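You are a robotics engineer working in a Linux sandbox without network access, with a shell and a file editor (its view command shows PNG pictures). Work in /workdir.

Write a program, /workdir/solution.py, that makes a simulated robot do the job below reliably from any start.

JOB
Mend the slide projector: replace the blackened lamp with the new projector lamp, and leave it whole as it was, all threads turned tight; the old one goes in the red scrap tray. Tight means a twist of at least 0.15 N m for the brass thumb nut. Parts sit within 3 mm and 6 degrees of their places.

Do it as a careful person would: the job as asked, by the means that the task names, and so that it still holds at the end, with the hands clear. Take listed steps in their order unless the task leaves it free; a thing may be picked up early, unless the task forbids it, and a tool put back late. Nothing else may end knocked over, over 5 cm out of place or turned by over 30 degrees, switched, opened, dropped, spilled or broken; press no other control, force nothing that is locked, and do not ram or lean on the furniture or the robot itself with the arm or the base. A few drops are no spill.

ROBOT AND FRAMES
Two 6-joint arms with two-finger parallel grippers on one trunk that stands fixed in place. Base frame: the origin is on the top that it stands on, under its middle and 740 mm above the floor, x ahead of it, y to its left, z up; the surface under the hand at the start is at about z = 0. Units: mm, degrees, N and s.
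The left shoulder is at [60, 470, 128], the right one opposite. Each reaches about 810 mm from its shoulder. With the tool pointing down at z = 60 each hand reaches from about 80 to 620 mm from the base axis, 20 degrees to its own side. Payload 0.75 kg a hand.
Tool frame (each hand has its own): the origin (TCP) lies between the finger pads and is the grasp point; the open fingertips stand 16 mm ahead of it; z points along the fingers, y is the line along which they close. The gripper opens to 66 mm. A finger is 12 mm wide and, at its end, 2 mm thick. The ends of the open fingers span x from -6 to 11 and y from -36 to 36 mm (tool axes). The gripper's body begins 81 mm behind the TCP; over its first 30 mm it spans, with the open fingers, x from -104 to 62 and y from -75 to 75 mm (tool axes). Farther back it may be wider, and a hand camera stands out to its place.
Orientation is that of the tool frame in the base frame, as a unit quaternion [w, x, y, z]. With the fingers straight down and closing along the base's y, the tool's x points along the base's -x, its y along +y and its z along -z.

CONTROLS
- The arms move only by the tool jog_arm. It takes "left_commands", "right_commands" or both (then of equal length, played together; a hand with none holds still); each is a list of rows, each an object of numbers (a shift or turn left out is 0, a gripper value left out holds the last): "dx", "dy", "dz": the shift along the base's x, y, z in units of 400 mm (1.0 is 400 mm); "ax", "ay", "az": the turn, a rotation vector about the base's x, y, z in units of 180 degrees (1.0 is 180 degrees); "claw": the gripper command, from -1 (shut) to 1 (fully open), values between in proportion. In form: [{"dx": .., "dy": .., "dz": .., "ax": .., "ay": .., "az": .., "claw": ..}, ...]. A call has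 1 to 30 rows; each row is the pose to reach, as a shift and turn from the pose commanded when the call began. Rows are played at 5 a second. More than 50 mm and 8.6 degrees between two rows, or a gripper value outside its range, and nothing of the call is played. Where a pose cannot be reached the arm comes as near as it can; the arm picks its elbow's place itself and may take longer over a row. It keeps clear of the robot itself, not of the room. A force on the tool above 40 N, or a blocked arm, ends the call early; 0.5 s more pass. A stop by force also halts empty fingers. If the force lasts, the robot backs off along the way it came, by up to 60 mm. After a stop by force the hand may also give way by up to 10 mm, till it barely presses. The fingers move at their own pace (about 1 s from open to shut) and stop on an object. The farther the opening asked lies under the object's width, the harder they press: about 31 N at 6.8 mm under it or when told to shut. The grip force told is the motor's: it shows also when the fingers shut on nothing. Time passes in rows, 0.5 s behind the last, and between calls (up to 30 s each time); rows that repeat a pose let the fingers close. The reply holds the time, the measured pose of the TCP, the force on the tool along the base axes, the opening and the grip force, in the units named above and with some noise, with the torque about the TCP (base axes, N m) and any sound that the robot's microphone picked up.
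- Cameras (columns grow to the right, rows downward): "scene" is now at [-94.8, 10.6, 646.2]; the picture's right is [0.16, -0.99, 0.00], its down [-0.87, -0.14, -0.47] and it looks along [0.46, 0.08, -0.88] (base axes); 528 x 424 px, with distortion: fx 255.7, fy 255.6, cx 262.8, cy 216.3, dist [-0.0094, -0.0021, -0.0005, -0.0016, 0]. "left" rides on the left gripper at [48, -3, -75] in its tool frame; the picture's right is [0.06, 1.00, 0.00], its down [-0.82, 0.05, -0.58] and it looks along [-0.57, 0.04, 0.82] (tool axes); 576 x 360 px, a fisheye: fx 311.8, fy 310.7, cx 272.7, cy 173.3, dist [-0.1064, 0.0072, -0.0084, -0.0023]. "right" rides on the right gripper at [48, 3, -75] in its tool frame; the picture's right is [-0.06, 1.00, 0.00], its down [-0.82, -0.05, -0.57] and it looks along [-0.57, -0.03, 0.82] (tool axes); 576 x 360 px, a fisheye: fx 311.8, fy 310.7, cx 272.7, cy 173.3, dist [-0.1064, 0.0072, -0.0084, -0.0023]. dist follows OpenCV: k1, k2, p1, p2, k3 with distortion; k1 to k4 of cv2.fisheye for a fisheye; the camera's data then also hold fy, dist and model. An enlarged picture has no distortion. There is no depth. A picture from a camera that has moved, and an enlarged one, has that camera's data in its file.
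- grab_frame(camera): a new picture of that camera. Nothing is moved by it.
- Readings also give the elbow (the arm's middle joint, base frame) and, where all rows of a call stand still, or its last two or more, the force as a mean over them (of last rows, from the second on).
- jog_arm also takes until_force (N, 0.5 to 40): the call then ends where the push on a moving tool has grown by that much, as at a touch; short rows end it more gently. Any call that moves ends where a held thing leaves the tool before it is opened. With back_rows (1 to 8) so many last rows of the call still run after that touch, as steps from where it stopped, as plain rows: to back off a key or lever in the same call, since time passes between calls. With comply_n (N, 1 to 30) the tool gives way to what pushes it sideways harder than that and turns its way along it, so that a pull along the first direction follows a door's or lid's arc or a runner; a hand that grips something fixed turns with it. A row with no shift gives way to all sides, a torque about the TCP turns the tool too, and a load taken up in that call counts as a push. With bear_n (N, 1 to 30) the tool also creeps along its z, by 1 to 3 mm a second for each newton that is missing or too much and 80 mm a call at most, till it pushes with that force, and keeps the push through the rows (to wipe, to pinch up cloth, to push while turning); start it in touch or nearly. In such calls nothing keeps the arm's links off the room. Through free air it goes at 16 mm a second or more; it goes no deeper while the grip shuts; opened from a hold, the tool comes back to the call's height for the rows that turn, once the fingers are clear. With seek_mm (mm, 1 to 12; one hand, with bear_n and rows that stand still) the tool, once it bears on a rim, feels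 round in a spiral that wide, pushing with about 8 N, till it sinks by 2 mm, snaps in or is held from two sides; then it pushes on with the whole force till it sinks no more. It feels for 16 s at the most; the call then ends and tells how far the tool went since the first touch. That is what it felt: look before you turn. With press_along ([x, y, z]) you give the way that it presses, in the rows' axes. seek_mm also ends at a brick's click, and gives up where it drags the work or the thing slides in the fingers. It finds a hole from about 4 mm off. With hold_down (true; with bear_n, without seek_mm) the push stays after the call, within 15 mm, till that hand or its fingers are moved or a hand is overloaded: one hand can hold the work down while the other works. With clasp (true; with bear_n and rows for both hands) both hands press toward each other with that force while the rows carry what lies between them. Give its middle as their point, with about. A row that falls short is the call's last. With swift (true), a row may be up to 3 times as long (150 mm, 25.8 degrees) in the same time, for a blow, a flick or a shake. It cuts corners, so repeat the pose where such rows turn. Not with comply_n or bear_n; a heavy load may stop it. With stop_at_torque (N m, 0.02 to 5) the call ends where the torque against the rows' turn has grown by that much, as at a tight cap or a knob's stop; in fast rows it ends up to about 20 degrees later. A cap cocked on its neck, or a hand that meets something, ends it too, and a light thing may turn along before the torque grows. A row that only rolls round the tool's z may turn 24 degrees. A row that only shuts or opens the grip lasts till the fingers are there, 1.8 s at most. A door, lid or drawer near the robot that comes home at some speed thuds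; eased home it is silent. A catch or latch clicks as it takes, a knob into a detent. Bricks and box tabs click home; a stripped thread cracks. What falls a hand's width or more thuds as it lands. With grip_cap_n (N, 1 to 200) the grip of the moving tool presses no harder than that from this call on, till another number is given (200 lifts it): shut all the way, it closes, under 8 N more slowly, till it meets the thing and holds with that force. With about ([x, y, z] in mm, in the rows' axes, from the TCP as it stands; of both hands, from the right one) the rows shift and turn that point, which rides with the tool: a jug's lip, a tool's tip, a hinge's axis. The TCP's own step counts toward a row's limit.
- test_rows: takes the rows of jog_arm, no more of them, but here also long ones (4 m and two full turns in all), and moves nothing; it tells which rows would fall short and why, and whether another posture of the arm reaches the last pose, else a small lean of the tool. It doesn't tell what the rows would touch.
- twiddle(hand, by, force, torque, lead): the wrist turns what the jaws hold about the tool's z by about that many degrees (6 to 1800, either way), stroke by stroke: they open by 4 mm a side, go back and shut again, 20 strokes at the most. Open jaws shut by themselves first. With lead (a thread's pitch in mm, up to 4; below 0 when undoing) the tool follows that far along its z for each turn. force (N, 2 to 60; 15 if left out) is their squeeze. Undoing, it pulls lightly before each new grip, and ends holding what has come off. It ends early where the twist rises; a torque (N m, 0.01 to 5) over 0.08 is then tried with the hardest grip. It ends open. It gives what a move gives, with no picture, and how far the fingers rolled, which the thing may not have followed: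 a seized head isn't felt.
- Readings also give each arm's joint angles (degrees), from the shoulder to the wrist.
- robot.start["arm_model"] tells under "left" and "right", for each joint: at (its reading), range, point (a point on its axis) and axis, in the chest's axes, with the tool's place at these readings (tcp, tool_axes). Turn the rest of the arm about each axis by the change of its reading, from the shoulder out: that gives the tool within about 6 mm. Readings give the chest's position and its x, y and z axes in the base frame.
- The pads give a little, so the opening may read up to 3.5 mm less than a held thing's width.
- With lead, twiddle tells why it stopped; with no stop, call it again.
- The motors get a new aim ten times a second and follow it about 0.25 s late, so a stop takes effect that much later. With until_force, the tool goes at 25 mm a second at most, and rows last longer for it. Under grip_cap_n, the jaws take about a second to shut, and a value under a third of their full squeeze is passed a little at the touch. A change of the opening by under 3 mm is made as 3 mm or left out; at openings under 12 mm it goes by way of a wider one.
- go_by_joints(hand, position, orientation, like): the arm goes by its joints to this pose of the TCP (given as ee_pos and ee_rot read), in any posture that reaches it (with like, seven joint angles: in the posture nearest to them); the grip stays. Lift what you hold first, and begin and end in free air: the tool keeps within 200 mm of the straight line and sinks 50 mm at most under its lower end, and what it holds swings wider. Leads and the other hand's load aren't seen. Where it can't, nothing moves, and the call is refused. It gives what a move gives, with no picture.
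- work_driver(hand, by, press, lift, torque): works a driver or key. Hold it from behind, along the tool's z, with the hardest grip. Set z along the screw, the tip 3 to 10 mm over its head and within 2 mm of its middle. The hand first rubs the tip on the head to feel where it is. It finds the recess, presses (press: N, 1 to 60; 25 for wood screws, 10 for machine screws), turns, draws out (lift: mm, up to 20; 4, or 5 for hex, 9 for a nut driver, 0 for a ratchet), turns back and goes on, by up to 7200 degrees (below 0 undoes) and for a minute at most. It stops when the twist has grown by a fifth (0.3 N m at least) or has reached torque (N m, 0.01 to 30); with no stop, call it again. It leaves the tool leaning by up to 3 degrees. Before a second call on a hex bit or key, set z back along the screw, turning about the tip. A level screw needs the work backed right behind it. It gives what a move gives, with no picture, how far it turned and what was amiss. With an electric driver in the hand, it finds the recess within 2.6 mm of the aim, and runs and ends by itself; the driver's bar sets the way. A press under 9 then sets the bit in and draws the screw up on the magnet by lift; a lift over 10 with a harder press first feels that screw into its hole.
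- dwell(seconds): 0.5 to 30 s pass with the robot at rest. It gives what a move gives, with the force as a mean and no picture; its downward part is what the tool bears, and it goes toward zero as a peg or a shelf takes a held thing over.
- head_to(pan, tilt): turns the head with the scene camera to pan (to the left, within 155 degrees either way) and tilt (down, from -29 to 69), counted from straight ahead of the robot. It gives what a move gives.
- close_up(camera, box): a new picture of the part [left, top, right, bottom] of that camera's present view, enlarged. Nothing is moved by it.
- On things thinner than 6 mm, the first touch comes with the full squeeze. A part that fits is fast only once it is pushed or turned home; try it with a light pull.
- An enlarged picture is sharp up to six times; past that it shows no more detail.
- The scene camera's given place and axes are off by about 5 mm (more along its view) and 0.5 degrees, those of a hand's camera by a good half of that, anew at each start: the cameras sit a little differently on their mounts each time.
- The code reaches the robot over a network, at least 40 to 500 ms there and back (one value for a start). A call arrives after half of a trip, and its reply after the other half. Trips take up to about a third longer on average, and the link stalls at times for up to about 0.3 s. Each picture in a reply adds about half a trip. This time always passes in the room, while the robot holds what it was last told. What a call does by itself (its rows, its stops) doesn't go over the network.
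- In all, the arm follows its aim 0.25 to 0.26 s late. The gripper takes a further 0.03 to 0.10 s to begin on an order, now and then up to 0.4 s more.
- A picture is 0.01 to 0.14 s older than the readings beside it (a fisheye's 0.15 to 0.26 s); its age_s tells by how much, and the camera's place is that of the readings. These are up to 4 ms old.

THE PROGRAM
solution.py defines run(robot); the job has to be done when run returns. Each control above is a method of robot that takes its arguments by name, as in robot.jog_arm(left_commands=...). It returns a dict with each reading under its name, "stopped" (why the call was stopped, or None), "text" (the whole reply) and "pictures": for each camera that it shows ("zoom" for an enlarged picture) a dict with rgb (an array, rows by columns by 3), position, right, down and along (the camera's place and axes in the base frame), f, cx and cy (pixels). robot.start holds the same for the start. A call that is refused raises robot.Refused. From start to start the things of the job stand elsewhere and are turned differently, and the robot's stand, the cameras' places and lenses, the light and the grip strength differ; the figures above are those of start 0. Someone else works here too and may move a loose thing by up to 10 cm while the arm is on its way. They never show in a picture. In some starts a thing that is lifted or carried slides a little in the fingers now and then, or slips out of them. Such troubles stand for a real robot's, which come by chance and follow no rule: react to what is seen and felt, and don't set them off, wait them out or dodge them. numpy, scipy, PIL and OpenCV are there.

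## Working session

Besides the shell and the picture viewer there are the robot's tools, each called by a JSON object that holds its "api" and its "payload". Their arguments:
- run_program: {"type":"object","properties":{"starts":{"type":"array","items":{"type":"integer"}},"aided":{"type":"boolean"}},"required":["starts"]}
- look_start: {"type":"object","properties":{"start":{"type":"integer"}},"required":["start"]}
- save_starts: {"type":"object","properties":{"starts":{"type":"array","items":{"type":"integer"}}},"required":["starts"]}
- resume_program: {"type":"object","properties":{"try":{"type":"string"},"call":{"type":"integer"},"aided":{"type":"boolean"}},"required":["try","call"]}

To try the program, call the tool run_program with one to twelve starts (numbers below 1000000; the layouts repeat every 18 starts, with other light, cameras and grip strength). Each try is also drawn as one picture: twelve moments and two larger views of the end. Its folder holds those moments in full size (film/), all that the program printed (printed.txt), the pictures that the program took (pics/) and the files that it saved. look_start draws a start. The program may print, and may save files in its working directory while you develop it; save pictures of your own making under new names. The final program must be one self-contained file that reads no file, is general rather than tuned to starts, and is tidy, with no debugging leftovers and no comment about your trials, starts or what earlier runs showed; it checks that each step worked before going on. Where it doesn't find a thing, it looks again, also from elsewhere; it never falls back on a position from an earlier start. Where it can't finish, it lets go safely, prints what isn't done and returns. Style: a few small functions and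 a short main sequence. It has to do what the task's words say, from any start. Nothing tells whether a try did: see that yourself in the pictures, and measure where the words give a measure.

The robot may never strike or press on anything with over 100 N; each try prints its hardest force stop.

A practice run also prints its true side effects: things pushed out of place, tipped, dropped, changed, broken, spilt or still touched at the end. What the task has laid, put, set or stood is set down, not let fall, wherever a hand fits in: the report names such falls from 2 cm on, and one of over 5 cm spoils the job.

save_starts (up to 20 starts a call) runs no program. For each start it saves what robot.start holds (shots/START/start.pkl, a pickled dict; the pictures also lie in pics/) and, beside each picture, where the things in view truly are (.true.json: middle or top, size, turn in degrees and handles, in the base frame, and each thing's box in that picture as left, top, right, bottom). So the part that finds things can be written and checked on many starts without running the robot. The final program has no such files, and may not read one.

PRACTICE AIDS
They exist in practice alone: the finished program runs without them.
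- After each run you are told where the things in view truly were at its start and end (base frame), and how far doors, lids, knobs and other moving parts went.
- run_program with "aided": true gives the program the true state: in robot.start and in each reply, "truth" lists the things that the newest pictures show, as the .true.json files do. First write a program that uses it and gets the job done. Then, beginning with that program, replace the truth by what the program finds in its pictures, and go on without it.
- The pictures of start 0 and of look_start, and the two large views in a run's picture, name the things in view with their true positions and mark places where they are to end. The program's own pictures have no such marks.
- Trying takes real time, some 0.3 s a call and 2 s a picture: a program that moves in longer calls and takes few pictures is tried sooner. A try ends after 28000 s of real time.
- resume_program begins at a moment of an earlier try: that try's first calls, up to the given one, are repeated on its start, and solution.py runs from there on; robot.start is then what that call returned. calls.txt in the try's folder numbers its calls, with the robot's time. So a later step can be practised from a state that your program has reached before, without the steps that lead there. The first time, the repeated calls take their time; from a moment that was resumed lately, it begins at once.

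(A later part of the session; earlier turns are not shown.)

```bash
cd /workdir && cat src/g_moves.py src/i_main.py
```

```text
# ---------------------------------------------------------------- moving about

REST = np.array([0., -25, 92, 0, 108, 0])
LIFTS = [np.array([0, -back, fold, 0, back - fold, 0]) for back, fold in ((10, -4), (20, -8), (32, -8), (40, 15), (55, 25))]


def way(bench, arm, end, want, trials):
    """Postures that lead to `end` with the wanted room, or None. Ways grow from both ends: by lifts, then by trial."""
    ends, dice = np.array([arm.q, end]), np.random.default_rng(trials)
    tight = bench.rooms(arm, ends) - 1.5

    def clear(a, b):
        qs = np.linspace(a, b, int(np.abs((b - a) * (1, 1, 1, 0.6, 0.6, 0.3)).max() / 3) + 2)
        need = np.where(np.abs(qs[:, None] - ends).max(2) < 15, tight, want).min(1)
        return np.all(bench.rooms(arm, qs) >= np.minimum(need, want))

    if clear(*ends):
        return [end]
    grown = [[arm.q]], [[end]]
    for i in range(2 * len(LIFTS) + trials):
        mine, theirs = grown[i % 2], grown[1 - i % 2]
        if i < 2 * len(LIFTS):
            path, step = mine[0], LIFTS[i // 2]
        else:
            path, step = mine[dice.integers(len(mine))], dice.uniform() * dice.normal(LIFTS[1], (30, 15, 20, 30, 30, 80))
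        q = np.clip(path[-1] + step, *(arm.chain.range + (3, -3)).T)
        if clear(path[-1], q):
            mine.append(path + [q])
            for other in theirs[:6] if i < 2 * len(LIFTS) else sorted(theirs, key=lambda p: norm(p[-1] - q))[:2]:
                if clear(q, other[-1]):
                    whole = mine[-1] + other[::-1]
                    return (whole[::-1] if i % 2 else whole)[1:]
    return None


def swing(bench, arm, end):
    """To these joint angles by a clear way. They stay barred to the arm if it does not get there."""
    arm.barred.append(end)
    for want, trials in ((7, 0), (2, 0), (5, 150), (-2, 400)):
        postures = way(bench, arm, end, want, trials)
        if postures:
            for q in postures:
                arm.swing(q)
            arm.barred.pop()
            return
    raise Trouble('the %s arm has no clear way' % arm.side)


def reach(bench, arm, goal, q):
    """To a pose and its posture: straight if it is near."""
    way = gap(arm.now(), goal)
    if norm(way[:3]) < 60 and norm(way[3:]) < 12:
        arm.go(goal, 15)
    else:
        swing(bench, arm, q)


def rest(bench, arm):
    if np.abs(arm.q - REST).max() > 8:
        swing(bench, arm, REST)


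def draw_back(bench):
    for arm in bench.arms:
        rest(bench, arm)


def choose(options, rate, what, spare=0):
    """The first option with room to spare, else the roomiest. rate(option) gives (room, postures) or None."""
    rated = []
    for option in options:
        rating = rate(option)
        if rating is not None:
            rated.append((rating[0], option, rating[1]))
            if rating[0] >= spare:
                break
    if not rated or max(r[0] for r in rated) < -4:
        raise Trouble('there is no room to ' + what)
    return max(rated, key=lambda r: r[0])[1:]


def rate_path(bench, arm, goals, width=None, skip=(), other=None):
    """Room along tool poses from the innermost to the outermost; at that one, the things in skip count too."""
    qs = arm.postures(goals)
    if qs is None:
        return None
    path = np.vstack([np.linspace(a, b, 3, endpoint=False) for a, b in zip(qs, qs[1:])] + [qs[-1:]])
    return min(bench.room(arm, path, width, skip, other), bench.room(arm, qs[-1], width, (), other)), qs


def facing(arm, point, roll, tilt, far):
    """A tool pose from which the camera sees the point from so far, just clear of the fingers."""
    ahead = arm.mount[:3, 3] + far * unit(arm.mount[:3, 2] - 0.08 * arm.mount[:3, 1])
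    return flat(*point, bearing(point - arm.chain.shoulder)) @ spin(1, -tilt) @ spin(2, roll) @ DOWN @ pose(-ahead)


def peer(bench, arm, point, far, rolls=(0, -60, 60, -120, 120), least=0):
    """Bring the camera to bear on a point."""
    def rate(T):
        q = arm.posture(T)
        return None if q is None else (bench.room(arm, q) - 15, q)
    views = [facing(arm, point, roll, tilt, far + more) for more in (0, 40, 80, 130) for tilt in range(least, 60, 12) for roll in rolls]
    swing(bench, arm, choose(views, rate, 'look')[1])


# ---------------------------------------------------------------- getting to know the bench

def nearest_arm(bench, point):
    return min(bench.arms, key=lambda arm: norm((point - arm.chain.shoulder)[:2]))


def find(bench, thing, arm=None):
    """Find a thing that is on the table: from where the hand is, from the head, and then from elsewhere."""
    near = thing.middle() if thing.T is not None else None
    if arm and not arm.held and bench.spot(arm, thing, near):
        return
    for arms in [[arm for arm in bench.arms if not arm.held], bench.arms][:1 + any(arm.held for arm in bench.arms)]:
        for arm in arms:
            rest(bench, arm)
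        if bench.spot(bench.head, thing):
            return
    places = [t.middle() for t in (thing, bench.board, bench.projector) if t.T is not None]
    for place in places + [np.array([x, y, 0.]) for x in (300, 120) for y in (-250, 250)]:
        arm = nearest_arm(bench, place)
        for rolls in ((0, -40, 40), (100, -100, 140, -140)):
            try:
                rest(bench, bench.other(arm))
                peer(bench, arm, place * (1, 1, 0), 300, rolls)
            except Trouble:
                continue
            if not arm.held and bench.spot(arm, thing):
                return
    raise Trouble('the %s is not to be found' % thing.name)


def find_again(bench, thing):
    """Find a thing that fell or was moved: back on its seat, caught above it, or on the table."""
    projector, last = bench.projector, thing.now()
    over_seat = thing.seat is not None and norm((thing.middle() - apply(projector.now() @ thing.seat, thing.centre))[:2]) < 60
    on_table = None, thing.resting(thing.middle(), bearing(last[:, 0]), thing.rests[0])
    thing.on, thing.T = (projector, thing.seat) if over_seat else on_table
    for height in (0, *thing.mouths) * over_seat:
        draw_back(bench)
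        thing.T = raised(thing.seat, height)
        with suppress(Trouble):
            return bench.sight(bench.head, thing)
    thing.on, thing.T = on_table
    find(bench, thing)


def calibrate(bench, arm):
    """Look at the projector from several sides, to learn where hand and camera truly are."""
    arm.jaws(30)
    bench.sight_fingers(arm)
    arm.jaws(66)
    views = [((0, 30), 0, 290, 7.), ((80, 50), 0, 220, 5.), ((0, 30), 24, 220, 3.), ((-80, -50), 0, 220, 3.), ((130, -130, 0), 0, 220, 3.)]
    for rolls, least, far, doubt in views:
        peer(bench, arm, apply(bench.projector.now(), (20, 0, 130)), far, rolls, least)
        bench.sight(arm, doubt=doubt, radius=0.4 * far)
    rest(bench, arm)


def survey(bench):
    """Find the projector, measure all cameras against it, and then find the rest."""
    head = bench.head
    draw_back(bench)
    view = head.wide()
    if not bench.spot(head, bench.projector, view=view):
        find(bench, bench.projector)
    bench.sight(head, doubt=4., radius=140)
    bench.map_table(view)
    bench.main = nearest_arm(bench, bench.hood.middle())
    for arm in (bench.main, bench.other(bench.main)):
        calibrate(bench, arm)
    view = head.wide()
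    missing = [t for t in (bench.tray, bench.board, bench.new) if not bench.spot(head, t, view=view)]
    bench.map_table(view)
    for thing in missing:
        with suppress(*[Trouble] * (thing is bench.board)):
            find(bench, thing)


# ---------------------------------------------------------------- the job

def lifts_by(bench, part, hold):
    """Whether the main arm has the reach and the room to lift a part off the projector by that hold."""
    goals = [raised(part.now() @ hold.T, height) for height in (0, CLEAR + 5 - part.seat[2, 3])]
    rating = rate_path(bench, bench.main, goals, hold.width, [*bench.nuts, bench.hood, part])
    return rating is not None and rating[0] > -4


def prepare(bench):
    survey(bench)
    for part in (bench.hood, bench.baffle):
        part.holds = [hold for hold in part.holds if lifts_by(bench, part, hold)] or part.holds
    reserve(bench)


def take_off(bench, part):
    arm = bench.main
    if part.on is bench.projector:
        unscrew(bench, arm, part) if part in bench.nuts else pick(bench, arm, part)
    if part.on is arm:
        park(bench, arm)


def throw_out(bench, lamp):
    for _ in range(8):
        arm = next_arm(bench, lamp)
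        if in_tray(bench, lamp):
            bench.reserved = []
            return
        if lamp.on is bench.projector:
            pick(bench, bench.main, lamp)
        elif lamp.on is None:
            pick_up(bench, lamp)
        elif lamp.on is arm:
            scrap(bench, arm)
        elif not (by_top(lamp) and hand_over(bench, lamp.on, lamp.side_holds[:12])):
            park(bench, lamp.on, shared=True)
    raise Trouble('the old lamp is not in the tray')


def put_on(bench, part):
    arm = bench.main
    rest(bench, bench.other(arm))
    if part.on is not bench.projector:
        fetch(bench, part)
    elif part not in bench.nuts:
        pick(bench, arm, part)
    screw_on(bench, arm, part) if part in bench.nuts else seat(bench, arm)
    far, turn = misfit(bench, arm, part)
    if far > 2.4 or turn > 4:
        raise Trouble('the %s does not sit right' % part.name)


def steps_of(bench):
    covers = [*bench.nuts, bench.hood, bench.baffle, bench.chimney]
    return ([('look round', prepare, ())] + [('take off the ' + p.name, take_off, (p,)) for p in covers] +
            [('scrap the old lamp', throw_out, (bench.old,))] +
            [('fit the ' + p.name, put_on, (p,)) for p in [bench.new] + covers[::-1]] + [('draw back', draw_back, ())])


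def back_off(bench, arm):
    if arm.held:
        at_projector = norm((arm.held.middle() - bench.projector.now()[:3, 3])[:2]) < 50
        arm.go(raised(arm.now(), max(CLEAR - arm.held.now()[2, 3], 0) if at_projector else 25), 6)
    elif np.abs(arm.q - REST).max() > 8:
        arm.jaws(np.clip(arm.width + 10, 30, 66))
        arm.go(backed(arm.now(), 35), 10)


def recover(bench):
    """After a trouble: draw the hands back, and find what was lost."""
    for arm in bench.arms:
        with suppress(Trouble):
            back_off(bench, arm)
    for thing in bench.things:
        if thing.lost:
            find_again(bench, thing)
            thing.lost = False


def attempt(bench, step, things, tries=5):
    """Tells whether the step got done."""
    for count in range(tries):
        try:
            if count:
                recover(bench)
            step(bench, *things)
            return True
        except (Trouble, bench.robot.Refused) as trouble:
            print('Trouble:', trouble)
    return False


def give_up(bench):
    """Set down what is held, on a free place or else right below the hand, and draw back."""
    for arm in bench.arms:
        if arm.held and not attempt(bench, park, (arm,), 2) and arm.held:
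            with suppress(Trouble, bench.robot.Refused):
                arm.feel(raised(arm.now(), -arm.now()[2, 3]), -UP, 3)
                let_go(arm, None)
    attempt(bench, draw_back, (), 2)


def run(robot):
    bench = Bench(robot)
    steps = steps_of(bench)
    for i, (_, step, things) in enumerate(steps):
        if not attempt(bench, step, things):
            give_up(bench)
            print('Not done:', ', '.join(what for what, _, _ in steps[i:]))
            return
    print('Done.')
```

```bash
cd /workdir && cat src/d_shapes.py src/f_bench.py
```

```text
# ---------------------------------------------------------------- the things
# The projector's frame has its origin on the table under the lamp, with x toward the lens.
# Every other thing has its origin in the middle of its underside.

Hold = namedtuple('Hold', 'T width')        # the tool's pose in a thing's frame, and what the jaws then span
DOWN = np.diag([-1., 1, -1, 1])             # a tool that points down
TIPS = np.array([2.5, 0, 15.8])             # the middle between the fingertips


class Shape:
    """Pieces to be seen, and boxes (low corner, high corner) to keep clear of."""

    def __init__(self, pieces, boxes=None):
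        self.pieces = pieces
        self.boxes = np.array(boxes or bounds(pieces), float)
        self.skin = np.vstack([skin(*b) for b in self.boxes])
        low, high = self.skin.min(0), self.skin.max(0)
        self.centre, self.size = (low + high) / 2, high - low

    def distance(self, pts):
        far = np.linalg.norm(np.maximum(np.abs(pts - self.centre) - self.size / 2, 0), axis=1)
        near = pts[far < 40, None]
        out = np.maximum(self.boxes[:, 0] - near, near - self.boxes[:, 1])
        far[far < 40] = (np.linalg.norm(np.maximum(out, 0), axis=2) + np.minimum(out.max(2), 0)).min(1)
        return far


class Thing(Shape):
    """T is its pose on what it is `on`: an arm, the projector, or None for the table.

    period: the turn after which it looks the same (0 if round); rests: how it can lie about;
    seat: its place on the projector; mouths: heights over the seat at which it meets something that it must fit;
    holds, side_holds: how to take it as it stands and as it lies; odd_holds: how else to get it out of a tight place."""

    def __init__(self, name, pieces, tint, period, rests=(np.eye(4),), boxes=None,
                 seat=None, mouths=(), holds=(), side_holds=(), odd_holds=(), squeeze=20, weight=0.):
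        super().__init__(pieces, boxes)
        self.name, self.tint, self.period, self.rests = name, tint, period, rests
        self.seat, self.mouths, self.squeeze, self.weight = seat, mouths, squeeze, weight
        self.holds, self.side_holds, self.odd_holds = holds, side_holds, odd_holds
        self.corners = np.vstack([s.pts for s in pieces])
        self.on, self.T, self.lost = None, None, False

    def now(self):
        return self.T if self.on is None else self.on.now() @ self.T

    def put_at(self, T, on):
        self.on, self.T = on, T if on is None else inv(on.now()) @ T

    def middle(self):
        return apply(self.now(), self.centre)

    def resting(self, place, yaw, rest):
        """Its pose on the table with its middle over that place."""
        return flat(*place[:2], 0, yaw) @ pose(-apply(rest, self.centre) * (1, 1, 0)) @ rest

    def upright(self):
        return self.now()[2, 2] > 0.8


def bounds(pieces):
    return [(s.pts.min(0), s.pts.max(0)) for s in pieces if isinstance(s, Solid)]


def skin(low, high, step=16):
    """Points on a box."""
    grid = np.stack(np.meshgrid(*[np.linspace(a, b, int((b - a) / step) + 2) for a, b in zip(low, high)]), -1).reshape(-1, 3)
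    return grid[(np.isclose(grid, low) | np.isclose(grid, high)).any(1)]


def blocks(*spans):
    return Shape([box(*s) for s in spans])


def from_above(depth, width, yaws, tilts=(0,), tips=TIPS):
    """Holds with the fingertips down to this height of the thing."""
    return [Hold(flat(0, 0, depth + abs(tilt) / 12, yaw) @ DOWN @ spin(1, tilt) @ pose(-tips), width)
            for tilt in tilts for yaw in yaws]


def from_side(places, past, tilts):
    """Holds across a round thing at (height, width), the fingertips so far past its axis, the tool tilted toward its top."""
    return [Hold(flat(0, 0, height) @ spin(1, 90 + tilt) @ spin(2, flip) @ pose(p * UP - TIPS), width)
            for p in past for height, width in places for tilt in tilts for flip in (180, 0)]


def tipped(angle, height):
    return pose(height * UP) @ spin(1, angle)


def rounded(x, y, r, z):
    corners = np.repeat([(1, 1, 0), (-1, 1, 0), (-1, -1, 0), (1, -1, 0)], 4, 0)
    return corners * (x - r, y - r, 0) + ring(r, z, n=16)


def make_projector():
    body = [box((-58.8, 190.8), (-58.8, 58.8), (0, 34), 4, tint='dark'), box((59, 72), (-45, 45), (30, 125), 2.5),
            box((72, 116), (-36, 36), (26, 120), 7.7, tint='teal'), box((62.2, 68), (-74.8, 74.8), (64, 111.7)),
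            lathe([(27, 110), (27, 146.2)], (0, 84), 'x', tint='teal'), lathe([(24, 140), (24, 168)], (0, 84), 'x'),
            lathe([(25, 167), (25, 186)], (0, 84), 'x', tint='dark')]
    posts = [lathe(profile, (0, y), n=16) for y in (-38, 38)
             for profile in ([(5.5, 34), (5.5, 139)], [(2.9, 139), (2.9, 173.5), (2.3, 174.4)])]
    socket = [lathe([(19, 34), (19, 46)]), Mark(ring(6.3, 44), UP)]
    return Thing('projector', body + posts + socket, 'teal', 360)


def make_nut(y):
    pieces = [lathe([(11.7, 19.5), (11.7, 31)], tint='brass'), lathe([(6.5, 0), (6.5, 19.6)], tint='brass')]
    return Thing('thumb nut', pieces, 'brass', 0, (np.eye(4), tipped(180, 31), tipped(75, 6.5), tipped(90, 11.7)),
                 seat=flat(0, y, 162), mouths=(12.4,), holds=from_above(13, 23.4, (0, 90, 180, 270), tips=TIPS * UP),
                 side_holds=from_side([(26, 23.4)], (5,), (43,)),
                 odd_holds=from_side([(25, 23.4)], (5,), (0, 20, -20, 43)) + from_side([(9, 13)], (4,), (-43,)))


def make_hood():
    pieces = [box((-47, 47), (-53, 53), (0, 128), tint='teal'), box((-28, 28), (-12, 12), (127, 145.3), 3, tint='dark')]
    tilts = (0, -12, 12, -22, 22, -32, 32)
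    return Thing('hood', pieces, 'teal', 180, seat=flat(0, 0, 34), mouths=(107, 15), squeeze=200, weight=1.,
                 holds=from_above(129, 24, (0, 180), tilts) + from_above(129, 56, (90, 270), tilts[1:]),
                 odd_holds=from_above(129, 24, (0, 180), (-40, 40)) + from_above(129, 56, (90, 270), (-40, 40)))


def make_baffle():
    slots = [Mark([(-30, y - 0.9, 1.5), (30, y - 0.9, 1.5), (30, y + 0.9, 1.5), (-30, y + 0.9, 1.5)], UP)
             for y in (-26, -20, -14, 14, 20, 26)]
    pieces = [box((-41, 41), (-47, 47), (0, 1.5), tint='copper'), box((-18, 18), (-6, 6), (0, 17), 2)] + slots
    return Thing('heat baffle', pieces, 'copper', 180, seat=flat(0, 0, 139), mouths=(35.4, 23), squeeze=200,
                 holds=from_above(2.7, 12, (0, 180), (0, -12, 12)),
                 odd_holds=from_above(2.7, 12, (0, 180), (-40, 40)) + from_above(2.7, 36, (90, 270), (-40, 40)))


def make_chimney():
    pieces = [lathe([(23, 0), (23, 26.3)]), Mark(ring(20, 26.3), UP), lathe([(22.3, 26.5), (22.3, 73)], hides=False, shows=False),
              lathe([(22.9, 73), (22.9, 96.5), (22.5, 100.5)], sharp=50), Mark(ring(5.8, 100.5), UP),
              lathe([(22, 99), (22, 100)], tint='steel', shows=False)]
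    return Thing('chimney', pieces, 'steel', 0, (np.eye(4), tipped(180, 100.5), tipped(90, 23)),
                 seat=flat(0, 0, 34), mouths=(84, 12), holds=from_above(80, 45.5, (70, 110, 250, 290), (0, -12, 12)),
                 side_holds=from_side([(66, 45)], (8,), (45, 38)),
                 odd_holds=from_side([(60, 45)], (8,), (45, 0, 20)) + from_side([(36, 45)], (8,), (-45, -20)))


def make_lamp(name, dome):
    pieces = [lathe([(3.9, 0), (5.9, 2.8), (5.9, 11.5)], n=16), lathe([(14.4, 11.5), (14.4, 27.7)], tint='brass'),
              lathe([(14.4, 27.7), (16, 32), (16, 73)], hides=dome == 'dark'),
              lathe([(16, 73), (15.2, 80), (10.8, 85), (1, 87.5)], tint=dome)]
    return Thing(name, pieces, 'brass' if dome == 'dark' else dome, 0, (tipped(90, 18),), seat=flat(0, 0, 35), mouths=(11,), squeeze=28,
                 holds=from_above(65, 32, (70, 110, 250, 290)),
                 side_holds=from_side([(38, 32), (20, 28.8), (45, 32), (56, 32), (67, 32)], (8, 4), (0, -20, 20)),
                 odd_holds=from_side([(38, 32), (20, 28.8), (67, 32)], (6,), (-35, 35, -50, 50)))


def make_tray():
    pieces = [Solid(np.vstack([rounded(64, 49, 9, 0), rounded(65, 50, 9, 29.5)]), 'red', sharp=100, hides=False),
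              Mark(rounded(62, 47, 6, 30), UP)]
    walls = [((-65, -50, 0), (-62, 50, 30)), ((62, -50, 0), (65, 50, 30)), ((-65, -50, 0), (65, -47, 30)), ((-65, 47, 0), (65, 50, 30))]
    return Thing('scrap tray', pieces, 'red', 180, boxes=walls + [((-65, -50, 0), (65, 50, 3))])


def make_board():
    pieces = [box((-55, 55), (-45, 45), (0, 7.6), tint='wood'), box((-15, 15), (-7, 23), (7.6, 20.8), tint='wood'),
              Mark(ring(6.7, 20.8, (0, 8)), UP)]
    return Thing('lamp board', pieces, 'wood', 360)


# ---------------------------------------------------------------- the robot's own shape

def make_finger(side):
    """A finger in the tool's frame, with the jaws shut; it is seen a little too thick, so that it hides its own edges."""
    z = np.r_[np.linspace(15.8, -50, 9), -78]
    x0, x1, y0, y1 = (np.interp(-z, (-15.8, 50), ends) for ends in ((-0.9, -24.7), (8.7, 24.1), (0, 6.5), (1.8, 23.1)))
    corners = np.array([[(x, side * y, h) for x in (a, b) for y in (c, d)] for a, b, c, d, h in zip(x0, x1, y0, y1, z)])
    finger = Shape([Solid(np.vstack([corners[[0, -2, -1]].reshape(-1, 3) + d for d in product((-1, 1), (-0.8, 0.8), (0.6,))]))],
                   [(corners[i:i + 2].min((0, 1)), corners[i:i + 2].max((0, 1))) for i in range(9)])
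    finger.skin = np.vstack([corners, (corners[:, :2] + corners[:, 2:]).repeat(2, 1) / 2]).reshape(-1, 3)
    finger.exact = [Solid(corners[[0, -2]].reshape(-1, 3), sharp=100)]
    return finger


FINGERS = {side: make_finger(side) for side in (-1, 1)}
HAND = blocks(((-22, 24), (-75, 75), (-112, -78)), ((-28, 28), (-32, 32), (-230, -105)),
              ((-106, -20), (-24, 24), (-142, -92)), ((20, 62), (-10, 10), (-100, -70)))
FOREARM, UPPER_ARM = blocks(((-35, 35), (-35, 35), (-30, 320))), blocks(((-40, 40), (-35, 35), (165, 330)))
POLE = Shape([Solid([(x - z * 0.3, y, z) for x in (-26, 26) for y in (-26, 26) for z in (0, 520)]), box((-48, 48), (-48, 48), (0, 20))],
             [((-48, -48, 0), (48, 48, 20))] + [((-50 - z * 0.3, -26, z), (26 - z * 0.3, 26, z + 80)) for z in range(0, 640, 80)])
FOOT = blocks(((-105, 105), (-45, 45), (-128, -103)), ((-75, 75), (-100, 100), (-128, -103)),
              ((-60, 60), (-60, 60), (-128, 60)), ((-210, -50), (-50, 50), (-128, -45)))
FOOT = Shape(FOOT.pieces, [*FOOT.boxes, ((-76, -76, -128), (76, 76, 62)), ((-100, -100, -128), (100, 100, -30))])    # the arms keep off


# ---------------------------------------------------------------- the bench: seeing

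CELL, CORNER = 10., np.array([-400., -800.])        # the map of the table
TALL = 280.                                         # height taken for anything large that is not known
SURE = 0.65                                         # share of its outline by which a thing counts as seen


class Bench:
    """The table with its things, the robot's eyes and arms, and what is known of them."""

    def __init__(self, robot):
        self.belief = Belief(left=Arm.spread, right=Arm.spread, head=Head.spread, projector=np.array([30, 30, 10]))
        self.robot, self.head = robot, Head(robot, self.belief)
        self.arms = [Arm(robot, side, self.belief) for side in ('left', 'right')]
        self.projector, self.tray, self.board = make_projector(), make_tray(), make_board()
        self.nuts, self.hood, self.baffle, self.chimney = [make_nut(-38), make_nut(38)], make_hood(), make_baffle(), make_chimney()
        self.old, self.new = make_lamp('old lamp', 'dark'), make_lamp('new lamp', 'blue')
        parts = [*self.nuts, self.hood, self.baffle, self.chimney, self.old]
        for part in parts:
            part.on, part.T = self.projector, part.seat
        self.things = [self.projector, *parts, self.new, self.tray, self.board]
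        self.stand = [(POLE, np.eye(4))] + [(FOOT, pose(arm.chain.shoulder)) for arm in self.arms]
        self.bare = self.to_wall = None
        self.reserved = []

    def known(self):
        return [t for t in self.things if (t.on if isinstance(t.on, Thing) else t).T is not None]

    def other(self, arm):
        return self.arms[arm is self.arms[0]]

    def shown_on(self, thing):
        """The parts on a thing, but for those under the hood."""
        return [t for t in self.things if t.on is thing and (self.hood.on is not thing or t in (self.hood, *self.nuts))]

    def robot_in(self, view, eye):
        """The robot's own pieces, as that eye sees them."""
        shapes = self.stand + [s for arm in self.arms for s in arm.shapes()[:2 if arm is eye else 5]]
        return [(shape.pieces, inv(view.T) @ T) for shape, T in shapes]

    def scene(self, view, eye, without=()):
        return [(t.pieces, inv(view.T) @ t.now()) for t in self.known() if t not in without] + self.robot_in(view, eye)

    def fit(self, view, eye, loose, camera=np.full(6, 1e-3), slides=None):
        """Fit things, each loose = {thing: (frame, spread)} about its frame, and the camera; the first thing leads.

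        Returns the fit, the first thing's share, and the things' poses. slides: reach, in mm, of a search beforehand."""
        things = list(loose)
        before = [inv(frame) @ t.now() for t, (frame, _) in loose.items()]
        rest = self.scene(view, eye, things)
        poses = lambda x: [frame @ nudge(v) @ T for (frame, _), v, T in zip(loose.values(), x[6:].reshape(-1, 6), before)]

        def scenes(x):
            fixed, free = inv(view.T), inv(view.T @ nudge(x[:6]))
            return [[(t.pieces, (fixed if t.on is eye else free) @ T) for t, T in zip(things, poses(x))] + rest]

        spread = np.concatenate([camera] + [s for _, s in loose.values()])
        used, middle = range(len(things)), apply(inv(view.T), things[0].middle())
        px, whole = view.f[0] / norm(middle), camera[3] > 0.1

        def slid(x, most):
            for turn in shifts(view, scenes(x)[0], used, int(np.clip(slides * px, 8, 130)), most):
                way = loose[things[0]][0][:3, :3].T @ view.T[:3, :3] @ (rot(turn).T @ middle - middle)
                yield x + np.r_[(np.r_[0, 0, 0, turn, 0, 0, 0] if whole else np.r_[np.zeros(6), way]), np.zeros(len(x) - 9)]

        def starts():
            yield np.zeros(len(spread))
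            if slides:
                yield from slid(np.zeros(len(spread)), 2)
                for x in np.random.default_rng(0).normal(size=(10, len(spread))):
                    yield from slid(x * spread * (np.arange(len(x)) < 12), 1)

        best, steps = (-1, None), (max(2.2 * px, 8), max(1.4 * px, 6), 5, 3, 2, 1.5, 1.5)
        for i, x in enumerate(starts()):
            fit = Fit([view], scenes, spread, used, x, steps)
            best = max(best, (fit.share(None if whole or len(things) > 1 else 0, max(1.2, 0.35 * px)), fit), key=lambda b: b[0])
            if best[0] > 0.85 - 0.03 * i:
                break
        return best[1], best[0], poses(best[1].x)

    def play_of(self, thing, eye, doubt):
        """The frame about which a thing may be off, and by how much."""
        if thing.on is eye:
            return eye.now() @ pose(TIPS), np.array([doubt + 1.5, 0.5, doubt + 1.5, 1, doubt + 4, 1.5])
        tilt = 1.5 if thing.on is None and thing.upright() else 4
        return pose(thing.middle()), np.array([doubt, doubt, min(doubt, 4), tilt, tilt, 1 + doubt / 2])

    def look(self, eye, thing, doubt=3., view=None):
        """Measure a thing that is within about `doubt` mm of where it is thought to be. Returns how well it was seen."""
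        view = view or eye.picture(thing.middle(), norm(thing.size) / 2 + 4 + 1.5 * doubt)
        loose = {t: self.play_of(thing, eye, doubt) for t in [thing] + self.shown_on(thing)}
        _, share, poses = self.fit(view, eye, loose, slides=2.5 * doubt * (doubt > 2))
        if share < SURE + 0.1 and doubt < 5:
            return self.look(eye, thing, 7.)
        if share > SURE:
            thing.put_at(poses[0], thing.on)
        return share

    def sight(self, eye, part=None, doubt=1.5, radius=75):
        """Measure the eye against the projector, and with it the thing in its hand and the given part."""
        projector, shown = self.projector, self.hood if self.hood.on is eye else part
        view = eye.picture(shown.middle() if shown else apply(projector.now(), (20, 0, 115)),
                           radius + 2 * doubt + 25 * (self.hood.on is eye))
        loose = {projector: (projector.now(), np.full(6, 1e-3))}
        for t in self.known():
            if t is part or t.on is eye:
                loose[t] = self.play_of(t, eye, 1.5 if t.on is eye else 3.)
            elif t in self.shown_on(projector):
                loose[t] = t.now(), np.array([0.4, 0.4, 0.3, 0.15, 0.15, 0.4])
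        fit, share, poses = self.fit(view, eye, loose, np.repeat([1.6, 0.45], 3) * doubt, 4 * doubt * (doubt > 2))
        if share < (0.7 if doubt < 8 else 0.6):
            if doubt > 8:
                lose(projector)
            if eye.held:
                self.look(eye, eye.held, 7.)
            return self.sight(eye, part, 9., radius + 20)
        place, seen = projector.now(), inv(view.T @ nudge(fit.x[:6])) @ projector.now()
        for k, (t, T) in enumerate(zip(loose, poses)):
            if (t is part or t.on is eye) and fit.share(k, 2) > 0.6:
                t.put_at(T, t.on)
            elif t is part:
                lose(t)

        def miss(x, p):
            d = seen @ inv(place @ flat(p[0], p[1], 0, p[2])) @ view.pose(x)
            return np.r_[d[:3, 3], rotvec(d)]

        self.belief.loosen('projector', np.array([0.15, 0.15, 0.05]) * (100 if doubt > 8 else 1))
        self.belief.loosen(eye.side, 0.03 * (np.arange(len(eye.spread)) < 6))
        self.learn([((eye.side, 'projector'), miss, fit.cov[:6, :6] + np.diag([0.15] * 3 + [0.04] * 3) ** 2)])

    def learn(self, sightings):
        self.belief.learn(sightings)
        x, y, yaw = self.belief['projector']
        self.projector.T = self.projector.T @ flat(x, y, 0, yaw)
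        self.belief.x[self.belief.part['projector']] = 0

    def sight_fingers(self, arm):
        """Measure the camera against its own fingers."""
        view, mount = arm.picture(apply(arm.now(), (0, 0, 0)), 38), arm.belief[arm.side][30:]
        scenes = lambda x: [[(FINGERS[s].exact, inv(arm.camera() @ nudge(x[:6])) @ pose((0, s * (arm.width + x[6]) / 2, 0)))
                             for s in FINGERS]]
        tips = apply(inv(arm.camera()), TIPS)
        starts = [np.r_[tips - rot(turn).T @ tips, np.zeros(4)] for turn in shifts(view, scenes(np.zeros(7))[0], (0, 1), 70, 3)]
        fit = max((Fit([view], scenes, [4] * 3 + [0.3] * 3 + [0.5], (0, 1), x, (14, 10, 7, 5, 3, 2, 2)) for x in starts),
                  key=lambda f: f.share(px=2))
        if fit.share(px=2) > 0.8:
            self.learn([((arm.side,), lambda x: x[30:] - mount - fit.x[:6], fit.cov[:6, :6] + np.diag([0.3] * 3 + [0.1] * 3) ** 2)])

    def spot(self, eye, thing, near=None, view=None):
        """Find a thing on the table by its colours, and make sure of it by its edges."""
        view, was = view or eye.wide(), (thing.on, thing.T)
        parts = [t for t in self.things if t.on is thing]
        drawn = [(thing.pieces, np.eye(4))] + [(t.pieces, t.T) for t in self.shown_on(thing)]
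        taken = [(t, t.now()) for t in (self.projector, self.hood) if t is not thing and t.on is None and t.T is not None]
        likely = lambda p: self.clearance(p[None], taken)[0] > 5 and (norm(p) < 750 if near is None else norm((p - near)[:2]) < 170)
        found, close, at = [], None, None
        for T in guesses(view, thing, drawn, self.scene(view, eye, [thing, self.board, self.tray] + parts), likely):
            best = max([f[0] for f in found], default=0)
            thing.on, thing.T = None, T
            if best > 0.85 or best > 0.7 and norm(thing.middle() - at) > 25:
                break
            if close is None or norm(thing.middle() - at) > 25:
                at = thing.middle()
                close = eye.picture(at, norm(thing.size) / 2 + 25)
            found.append((self.look(eye, thing, 8., close) * likely(thing.middle()), thing.T))
        share, T = max(found, key=lambda f: f[0], default=(0, None))
        if share < SURE:
            thing.on, thing.T = was
            return False
        if thing.period == 180 and was[1] is not None and was[0] is None and T[:3, 0] @ was[1][:3, 0] < 0:
            T = T @ spin(2, 180)
        thing.T = flat(*T[:2, 3], 0, bearing(T[:, 0])) if thing is self.projector else T
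        self.belief.loosen('projector', np.array([4, 4, 1.5]) * (thing is self.projector))
        return True

    # -- room

    def map_table(self, view):
        """For each cell of the table's level: how far to the edge of the bare table, and to something large and unknown."""
        cells = np.moveaxis(np.mgrid[:120, :160], 0, -1) * CELL + CORNER
        q = apply(inv(view.T), np.dstack([cells, np.zeros(cells.shape[:2])]))
        uv = view.pixels(q)
        u, v = np.clip(uv, 0, (view.w - 1, view.h - 1)).round().astype(int).transpose(2, 0, 1)
        covered = cv2.dilate(paint(view, self.scene(view, self.head)), np.ones((9, 9)))
        seen = view.inside(uv) & (q[..., 2] > 0.5 * np.linalg.norm(q, axis=2)) & (covered[v, u] == 0)
        bare = seen & (cv2.medianBlur(tinted(view, table_hue(view), 'table'), 5)[v, u] > 0.15)
        bare = ndimage.binary_opening(bare | ~seen, iterations=3) & bare
        other = ~bare[tuple(ndimage.distance_transform_edt(~seen, return_distances=False, return_indices=True))]
        label, _ = ndimage.label(ndimage.binary_opening(other, iterations=2, border_value=1))
        large = (label > 0) & (np.bincount(label.ravel())[label] > 500)
        self.bare, self.to_wall = (CELL * ndimage.distance_transform_edt(m) for m in (bare, ~large))

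    @staticmethod
    def on_map(values, pts):
        return ndimage.map_coordinates(values, ((np.atleast_2d(pts)[:, :2] - CORNER) / CELL).T, order=1, mode='nearest')

    def clearance(self, pts, shapes, walls=True):
        far = np.full(len(pts), 99.)
        if self.to_wall is not None:
            to_wall = np.hypot(np.maximum(self.on_map(self.to_wall, pts) - CELL, 0), np.maximum(pts[:, 2] - TALL, 0))
            far = np.where(walls, to_wall, far)
        for shape, T in shapes:
            far = np.minimum(far, shape.distance(apply(inv(T), pts)))
        return far

    def obstacles(self, arm, skip=()):
        return [(t, t.now()) for t in self.known() if t.on is not arm and t not in skip] + self.stand

    def room(self, *what):
        return float(self.rooms(*what).min())

    def rooms(self, arm, qs, width=None, skip=(), other=None):
        """The room, beyond a margin, that the arm has at each of these sets of joint angles.

        Things in skip don't count; other: the other arm's shapes, if it is to be elsewhere by then."""
        own, margins = arm.shapes(np.atleast_2d(qs), width), [1.5, 1.5, 7, 12, 13]
        if arm.held and arm.held not in skip:
            own, margins = own + [(arm.held, own[2][1] @ arm.held.T)], margins + [4]
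        pts = np.hstack([apply(T, shape.skin) for shape, T in own])
        margin = np.broadcast_to(np.repeat(margins, [len(shape.skin) for shape, _ in own]), pts.shape[:2])
        shapes = self.obstacles(arm, skip) + (self.other(arm).shapes() if other is None else other)
        far = self.clearance(pts.reshape(-1, 3), shapes, margin.ravel() < 13).reshape(margin.shape)
        return (np.minimum(far, pts[..., 2]) - margin).min(1)
```

```bash
cd /workdir && cat src/e_arm.py; cat /tmp/t3.py; cat mk.py
```

```text
# ---------------------------------------------------------------- what is believed, the head and the arms

class Trouble(Exception):
    """A step did not work."""


def lose(thing):
    thing.lost = True
    raise Trouble('the %s is not where it should be' % thing.name)


class Belief:
    """A Gaussian over named groups of numbers, improved by measurements."""

    def __init__(self, **spreads):
        ends = np.cumsum([len(s) for s in spreads.values()])
        self.part = {k: np.arange(e - len(s), e) for (k, s), e in zip(spreads.items(), ends)}
        self.x, self.cov = np.zeros(ends[-1]), np.diag(np.concatenate(list(spreads.values())) ** 2.)

    def __getitem__(self, name):
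        return self.x[self.part[name]]

    def slopes(self, names, f, x):
        at = lambda y: f(*[y[self.part[n]] for n in names])
        value = at(x)
        J = np.zeros((len(value), len(x)))
        for i in np.concatenate([self.part[n] for n in names]):
            J[:, i] = (at(x + 0.01 * (np.arange(len(x)) == i)) - value) / 0.01
        return value, J

    def learn(self, sightings):
        """Each sighting is (names, f, covariance), where f(the named groups) should be zero."""
        x = self.x
        noise = block_diag(*[s[2] for s in sightings])
        for _ in range(3):
            parts = [self.slopes(names, f, x) for names, f, _ in sightings]
            miss, J = np.concatenate([p[0] for p in parts]), np.vstack([p[1] for p in parts])
            gain = np.linalg.solve(J @ self.cov @ J.T + noise, J @ self.cov).T
            x = self.x - gain @ (miss + J @ (self.x - x))
        self.x, self.cov = x, self.cov - gain @ J @ self.cov
        self.cov = (self.cov + self.cov.T) / 2

    def loosen(self, name, spread):
        self.cov[self.part[name], self.part[name]] += np.asarray(spread, float) ** 2


def enlarged(robot, camera, lens, T, point, radius):
    """A close picture of a ball round the point, from a camera at T."""
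    q = apply(inv(T), point)
    uv = np.clip(lens.pixels(q), 30, (lens.w - 30, lens.h - 30))
    half = max(np.arctan2(radius, norm(q)) * lens.f[0], 30)
    frame = np.clip(np.r_[uv - half, uv + half], 0, (lens.w, lens.h) * 2)
    return View(robot.close_up(camera=camera, box=frame.tolist())['pictures']['zoom'])


class Head:
    """The scene camera. A view's pose(x) is the camera's true pose if its group of the belief is x."""
    side, held, spread = 'head', None, np.array([4, 4, 6, 0.4, 0.4, 0.4])

    def __init__(self, robot, belief):
        self.robot, self.belief, self.lens = robot, belief, View(robot.start['pictures']['scene'])

    def placed(self, view):
        within = inv(self.lens.T) @ view.T
        view.pose = lambda x: self.lens.T @ nudge(x) @ within
        view.T = view.pose(self.belief['head'])
        return view

    def wide(self):
        return self.placed(View(self.robot.grab_frame(camera='scene')['pictures']['scene']))

    def picture(self, point, radius):
        return self.placed(enlarged(self.robot, 'scene', self.lens, self.lens.T @ nudge(self.belief['head']), point, radius))


class Lag:
    """How far each joint comes to rest behind its aim, learned as the arm moves.

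    It is a sum of a constant, the sag under the arm's weight and under a load, and a friction that grows with the weight."""

    def __init__(self, chain):
        self.chain = chain
        self.gains = np.array([[0, 0, 0, 0.3, 0], [0, 0.6, 0.3, 0.35, 0.15], [0, 0.6, 0.3, 0.35, 0.15]] + [[0, 0.6, 0.6, 0.1, 0]] * 3)
        self.cov = np.array([np.diag([0.2, 0.4, 0.2, 0.15, 0.1]) ** 2] * 6)

    def terms(self, q, load, sign):
        lever, sign = self.chain.rises(q) / np.radians(300), np.broadcast_to(sign, 6)
        return np.column_stack([np.ones(6), lever, lever * load, sign, sign * np.abs(lever)])

    def __call__(self, q, load, sign):
        return (self.terms(q, load, sign) * self.gains).sum(1)

    def learn(self, q, load, sign, lag):
        terms, miss = self.terms(q, load, sign), np.clip(lag - self(q, load, sign), -1, 1)
        for j in np.nonzero(sign)[0]:
            self.cov[j] += np.diag([0.06, 0, 0, 0.02, 0]) ** 2
            pull = self.cov[j] @ terms[j]
            gain = pull / (terms[j] @ pull + 0.13 ** 2)
            self.gains[j] += gain * miss[j]
            self.cov[j] -= np.outer(gain, pull)


class Arm:
    """One arm. Poses given to it and told by it are true ones: readings corrected by the belief."""
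    # Joint zeros, joint scales, sag, sag under a load, the arm's foot, the camera's mount.
    spread = np.r_[1.5, 1.5, 1.5, 3, 3, 3, [0.4] * 6, [0.5] * 6, [0.3] * 6, [2] * 3, [0.3] * 3, [3] * 3, [0.25] * 3]

    def __init__(self, robot, side, belief):
        self.robot, self.side, self.belief = robot, side, belief
        self.chain = Chain(robot.start, side)
        self.lag, self.slid = Lag(self.chain), np.zeros(6)
        self.held, self.span, self.snapped, self.barred = None, 0., False, []
        self.take_in(robot.start)
        self.lens = View(robot.start['pictures'][side])
        self.mount, self.aim = inv(self.read) @ self.lens.T, self.read

    # -- where it is

    def take_in(self, reply):
        s = self.side
        w, x, y, z = reply[s + '_ee_rot']
        self.width, self.push, self.torque = reply[s + '_gripper_width'], reply[s + '_force'][2], np.array(reply[s + '_ft_torque'])
        self.q = np.array(reply[s + '_joint angles'])[self.chain.real] * self.chain.sense
        self.set_reading(pose(reply[s + '_ee_pos'], Rotation.from_quat([x, y, z, w]).as_matrix()))

    def set_reading(self, T):
        self.read, self.q = T, self.chain.near(T, self.q)

    def load(self):
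        return self.held.weight if self.held else 0.

    def links(self, q, x=None, load=None):
        """The true poses of tool, upper arm and forearm at the read joint angles q."""
        x = self.belief[self.side] if x is None else x
        bend = (x[12:18] + x[18:24] * (self.load() if load is None else load)) * self.chain.rises(q) / np.radians(300)
        q = q + x[:6] + x[6:12] * np.sin(np.radians(q - (60, 0, 90, 0, 90, 0))) + bend
        return nudge(x[24:30]) @ np.array(self.chain.links(q))

    def now(self):
        return self.links(self.q)[0]

    def camera(self, x=None):
        """The camera's true pose in the tool's frame."""
        return self.mount @ nudge((self.belief[self.side] if x is None else x)[30:])

    def shapes(self, q=None, width=None):
        """Its fingers, hand and links with their poses."""
        tool, upper, fore = self.links(self.q if q is None else q)
        half = (self.width if width is None else width) / 2
        return [(FINGERS[s], tool @ pose((0, s * half, 0))) for s in FINGERS] + [(HAND, tool), (FOREARM, fore), (UPPER_ARM, upper)]

    def joints_for(self, goal, q):
        """The joint angles, near q, to be read when the tool truly is at goal; None if out of reach."""
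        for _ in range(3):
            q = self.chain.solve(moved(self.chain.tool(q), gap(self.links(q)[0], goal)), q)
            if q is None:
                return None
        return q

    def posture(self, goal, near=None):
        """Joint angles for goal that leave some room to the joints' ends and to the wrist's dead point, or None."""
        q = min(self.chain.postures(goal), key=lambda q: abs(q[3]), default=None) if near is None else near
        q = None if q is None else self.joints_for(goal, q)
        roomy = q is not None and np.all(np.abs(q - self.chain.range.T).min(0) > (8, 2, 6, 8, 1.5, 8)) and abs(q[4]) > 14
        roomy = roomy and all(np.abs(q - bad).max() > 12 for bad in self.barred)
        return q if roomy and (near is None or np.abs(q - near).max() < 70) else None

    def postures(self, goals):
        """The same for poses that the tool passes one after the other; None unless it reaches all."""
        qs = []
        for goal in goals:
            qs.append(self.posture(goal, qs[-1] if qs else None))
            if qs[-1] is None:
                return None
        return np.array(qs)

    # -- moving

    def call(self, name, aim, **arguments):
        """A move to a new commanded pose. Tells whether a twist that was asked for has ended it."""
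        reply = getattr(self.robot, name)(**arguments)
        self.take_in(reply)
        self.snapped, stopped = 'snap' in reply['text'], reply['stopped']
        self.aim = self.chain.tool(self.q + self.lag(self.q, self.load(), 0)) if stopped else aim
        if self.held and self.width < self.span - 5:
            lose(self.release(None))
        if stopped and 'stop_at_torque' not in arguments:
            raise Trouble('the %s arm was stopped: %s' % (self.side, stopped))
        return bool(stopped)

    def aimed(self):
        """The joint angles of the commanded pose."""
        return self.chain.near(self.aim, self.q)

    def rows(self, steps, width=None, **options):
        """Play shifts and turns of the commanded pose; the jaws get their order with the first."""
        rows = [dict(zip(('dx', 'dy', 'dz', 'ax', 'ay', 'az'), np.r_[s[:3] / 400, s[3:] / 180].tolist())) for s in steps]
        if width is not None:
            rows[0]['claw'] = float(np.clip(width / 33 - 1, -1, 1))
        return self.call('jog_arm', moved(self.aim, steps[-1]), **{self.side + '_commands': rows}, **options)

    def jaws(self, width, **options):
        self.rows([np.zeros(6)], width, **options)

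    def go(self, goal, pace=25.):
        """Straight to goal, `pace` mm a row, allowing for the joints' friction."""
        start, end = self.q, self.joints_for(goal, self.q)
        if end is None or np.abs(end - start).max() > 100:
            raise Trouble('the %s arm does not reach' % self.side)
        self.slid = np.sign(end - start) * (np.abs(end - start) > 0.06)
        back, ahead, wanted = (self.lag(end, self.load(), sign) for sign in (-1, 1, self.slid))
        lead = np.where(self.slid, wanted, np.clip(self.aimed() - start, back, np.maximum(ahead, back)))
        way = gap(self.aim, self.chain.tool(end + lead))
        n = int(np.clip(np.ceil(max(norm(way[:3]) / pace, norm(way[3:]) / 6)), 1, 30))
        slack = gap(self.aim, self.chain.tool(start + lead)) * (n > 1) * (norm(self.aimed() - start - lead) < 3)
        self.rows([slack + (way - slack) * (i + 1) / n for i in range(n)])

    def adapt(self):
        """After a move through free air: learn how far the joints that were to move trail their aim."""
        self.lag.learn(self.q, self.load(), self.slid, self.aimed() - self.q)

    def settle(self, goal, within=0.6, point=TIPS, tries=5):
        """Go on correcting till that point of the tool is within so many mm of its place."""
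        for _ in range(tries):
            if norm((apply(self.now(), point) - apply(goal, point)) @ goal[:3, :3] * (1, 1, 0.4)) < within:
                break
            self.go(goal)
            self.adapt()

    def feel(self, goal, way, give, beyond=0., step=2.5):
        """Step along `way` to goal and beyond, till something keeps the tool `give` mm behind. Returns how far goal still is."""
        short = lambda: (goal - self.now())[:3, 3] @ way
        aim = short()
        while short() - aim < give and aim > -beyond:
            aim = max(aim - step, -beyond)
            self.go(pose(-aim * way) @ goal, step)
            if self.snapped or self.push > 15:
                break
        return short()

    def press(self, force):
        """Bear down by so many more newtons; each soft joint takes its share, so that the tool does not tilt."""
        give = -0.0143 * force * self.chain.rises(self.q)
        self.rows([gap(self.aim, self.chain.tool(self.aimed() + give))] * 2)

    def swing(self, end):
        """To these joint angles, all joints moving evenly; piece by piece where the robot refuses the whole way."""
        first, middle, last = self.chain.tool(np.linspace(self.q, end, 3))[:, :3, 3]
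        try:
            if norm(middle - (first + last) / 2) < 150:
                return self.by_joints(end)
        except self.robot.Refused:
            if np.abs(end - self.q).max() < 25:
                self.go(self.links(end)[0], 15)
                if np.abs(end - self.q).max() > 4:
                    raise Trouble('the %s arm is in its own way' % self.side)
                return
        self.swing((self.q + end) / 2)
        self.swing(end)

    def by_joints(self, end):
        self.slid = np.where(np.abs(end - self.q) > 1, np.sign(end - self.q), 0)
        end = np.clip(end + self.lag(end, self.load(), self.slid), *(self.chain.range + (0.3, -0.3)).T)
        aim = self.chain.tool(end)
        x, y, z, w = Rotation.from_matrix(aim[:3, :3]).as_quat()
        self.call('go_by_joints', aim, hand=self.side, position=aim[:3, 3].tolist(), orientation=[w, x, y, z],
                  like=np.insert(end * self.chain.sense, 2, 0).tolist())
        self.adapt()

    def roll(self, by, ahead, width, **options):
        """Set the jaws, then turn the wrist about the tool's z and go so far along it."""
        n, z = int(abs(by) / 23) + 1, self.aim[:3, 2]
        return self.rows([np.r_[z * ahead, z * by] * i / n for i in range(n + 1)], width, **options)

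    def twist(self, by):
        """Turn the wrist on a little and rest. Returns the torque against the turn."""
        z = self.aim[:3, 2]
        self.rows([np.r_[0, 0, 0, z * by]] * 4)
        return -self.torque @ z

    # -- holding

    def grasp(self, thing, width):
        self.jaws(0, grip_cap_n=thing.squeeze)
        self.jaws(0)
        if not width - 5 < self.width < width + 3:
            self.jaws(width + 14)
            raise Trouble('the fingers missed the %s' % thing.name)
        self.held, self.span = thing, self.width
        thing.put_at(thing.now(), self)

    def release(self, onto):
        thing, self.held = self.held, None
        thing.put_at(thing.now(), onto)
        return thing

    # -- its camera

    def placed(self, view):
        """A view's pose(x) is the camera's true pose if the arm's group of the belief is x."""
        self.set_reading(view.T @ inv(self.mount))
        q, load = self.q, self.load()
        view.pose = lambda x: self.links(q, x, load)[0] @ self.camera(x)
        view.T = view.pose(self.belief[self.side])
        return view

    def wide(self):
        return self.placed(View(self.robot.grab_frame(camera=self.side)['pictures'][self.side]))

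    def picture(self, point, radius):
        return self.placed(enlarged(self.robot, self.side, self.lens, self.now() @ self.camera(), point, radius))
import sys; sys.path.insert(0,'/workdir')
from off import *
st=pickle.load(open(rundir('041_start200039')+'/states.pkl','rb'))
b=Bench(Dummy(st[9][1]['start'])); restore(b,st[9][1]); t=b.baffle; arm=b.main
print(t.middle(),b.hood.middle(),arm.chain.range.T)
for h in t.holds+t.odd_holds:
    tool=t.now()@h.T
    qs=arm.postures([backed(tool,d) for d in (0,26,60)])
    r=rate_path(b,arm,[backed(tool,d) for d in (0,26,60)],h.width+14,[t],[]); 
    q=min(arm.chain.postures(tool),key=lambda q:abs(q[3]),default=None)
    print(round(bearing(h.T[:,1])),h.T[:2,2].round(1),r and round(r[0],1),arm.postures([tool,raised(tool,30)]) is not None,None if q is None else q.round())
    if qs is not None:
        for (s,T) in arm.shapes(qs[0],h.width+14):
            pts=apply(T,s.skin); print('    ',[ (getattr(o,'name','stand'),round(o.distance(apply(inv(A),pts)).min())) for o,A in b.obstacles(arm,[t]) if o.distance(apply(inv(A),pts)).min()<15],round(b.clearance(pts,[]).min()),end='')
        print()
"""mk.py [key=value ...] [from=RUN:STEP] [x=extra.py] -> solution.py with the development wrapper;  mk.py final"""
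import sys,glob,pickle,base64,zlib
src=''.join(open(f).read() for f in sorted(glob.glob('/workdir/src/[a-y]_*.py')))
if sys.argv[1:]==['final']: open('/workdir/solution.py','w').write(src); sys.exit()
opt={}; extra=''
for a in sys.argv[1:]:
    k,v=a.split('=')
    if k=='from':
        run,step=v.split(':'); n,st=pickle.load(open(glob.glob(f'/workdir/runs/{run}*/states.pkl')[0],'rb'))[int(step)]
        opt.update(state=base64.b64encode(zlib.compress(pickle.dumps(st))).decode(),first=int(step)+1,calls=n); print('resume',glob.glob(f'/workdir/runs/{run}*')[0],'call',n)
    elif k=='x': extra=open(v).read()
    else: opt[k]=int(v)
open('/workdir/solution.py','w').write(src+extra+'\nOPT=%r\n'%opt+open('/workdir/zdev.py').read())
```

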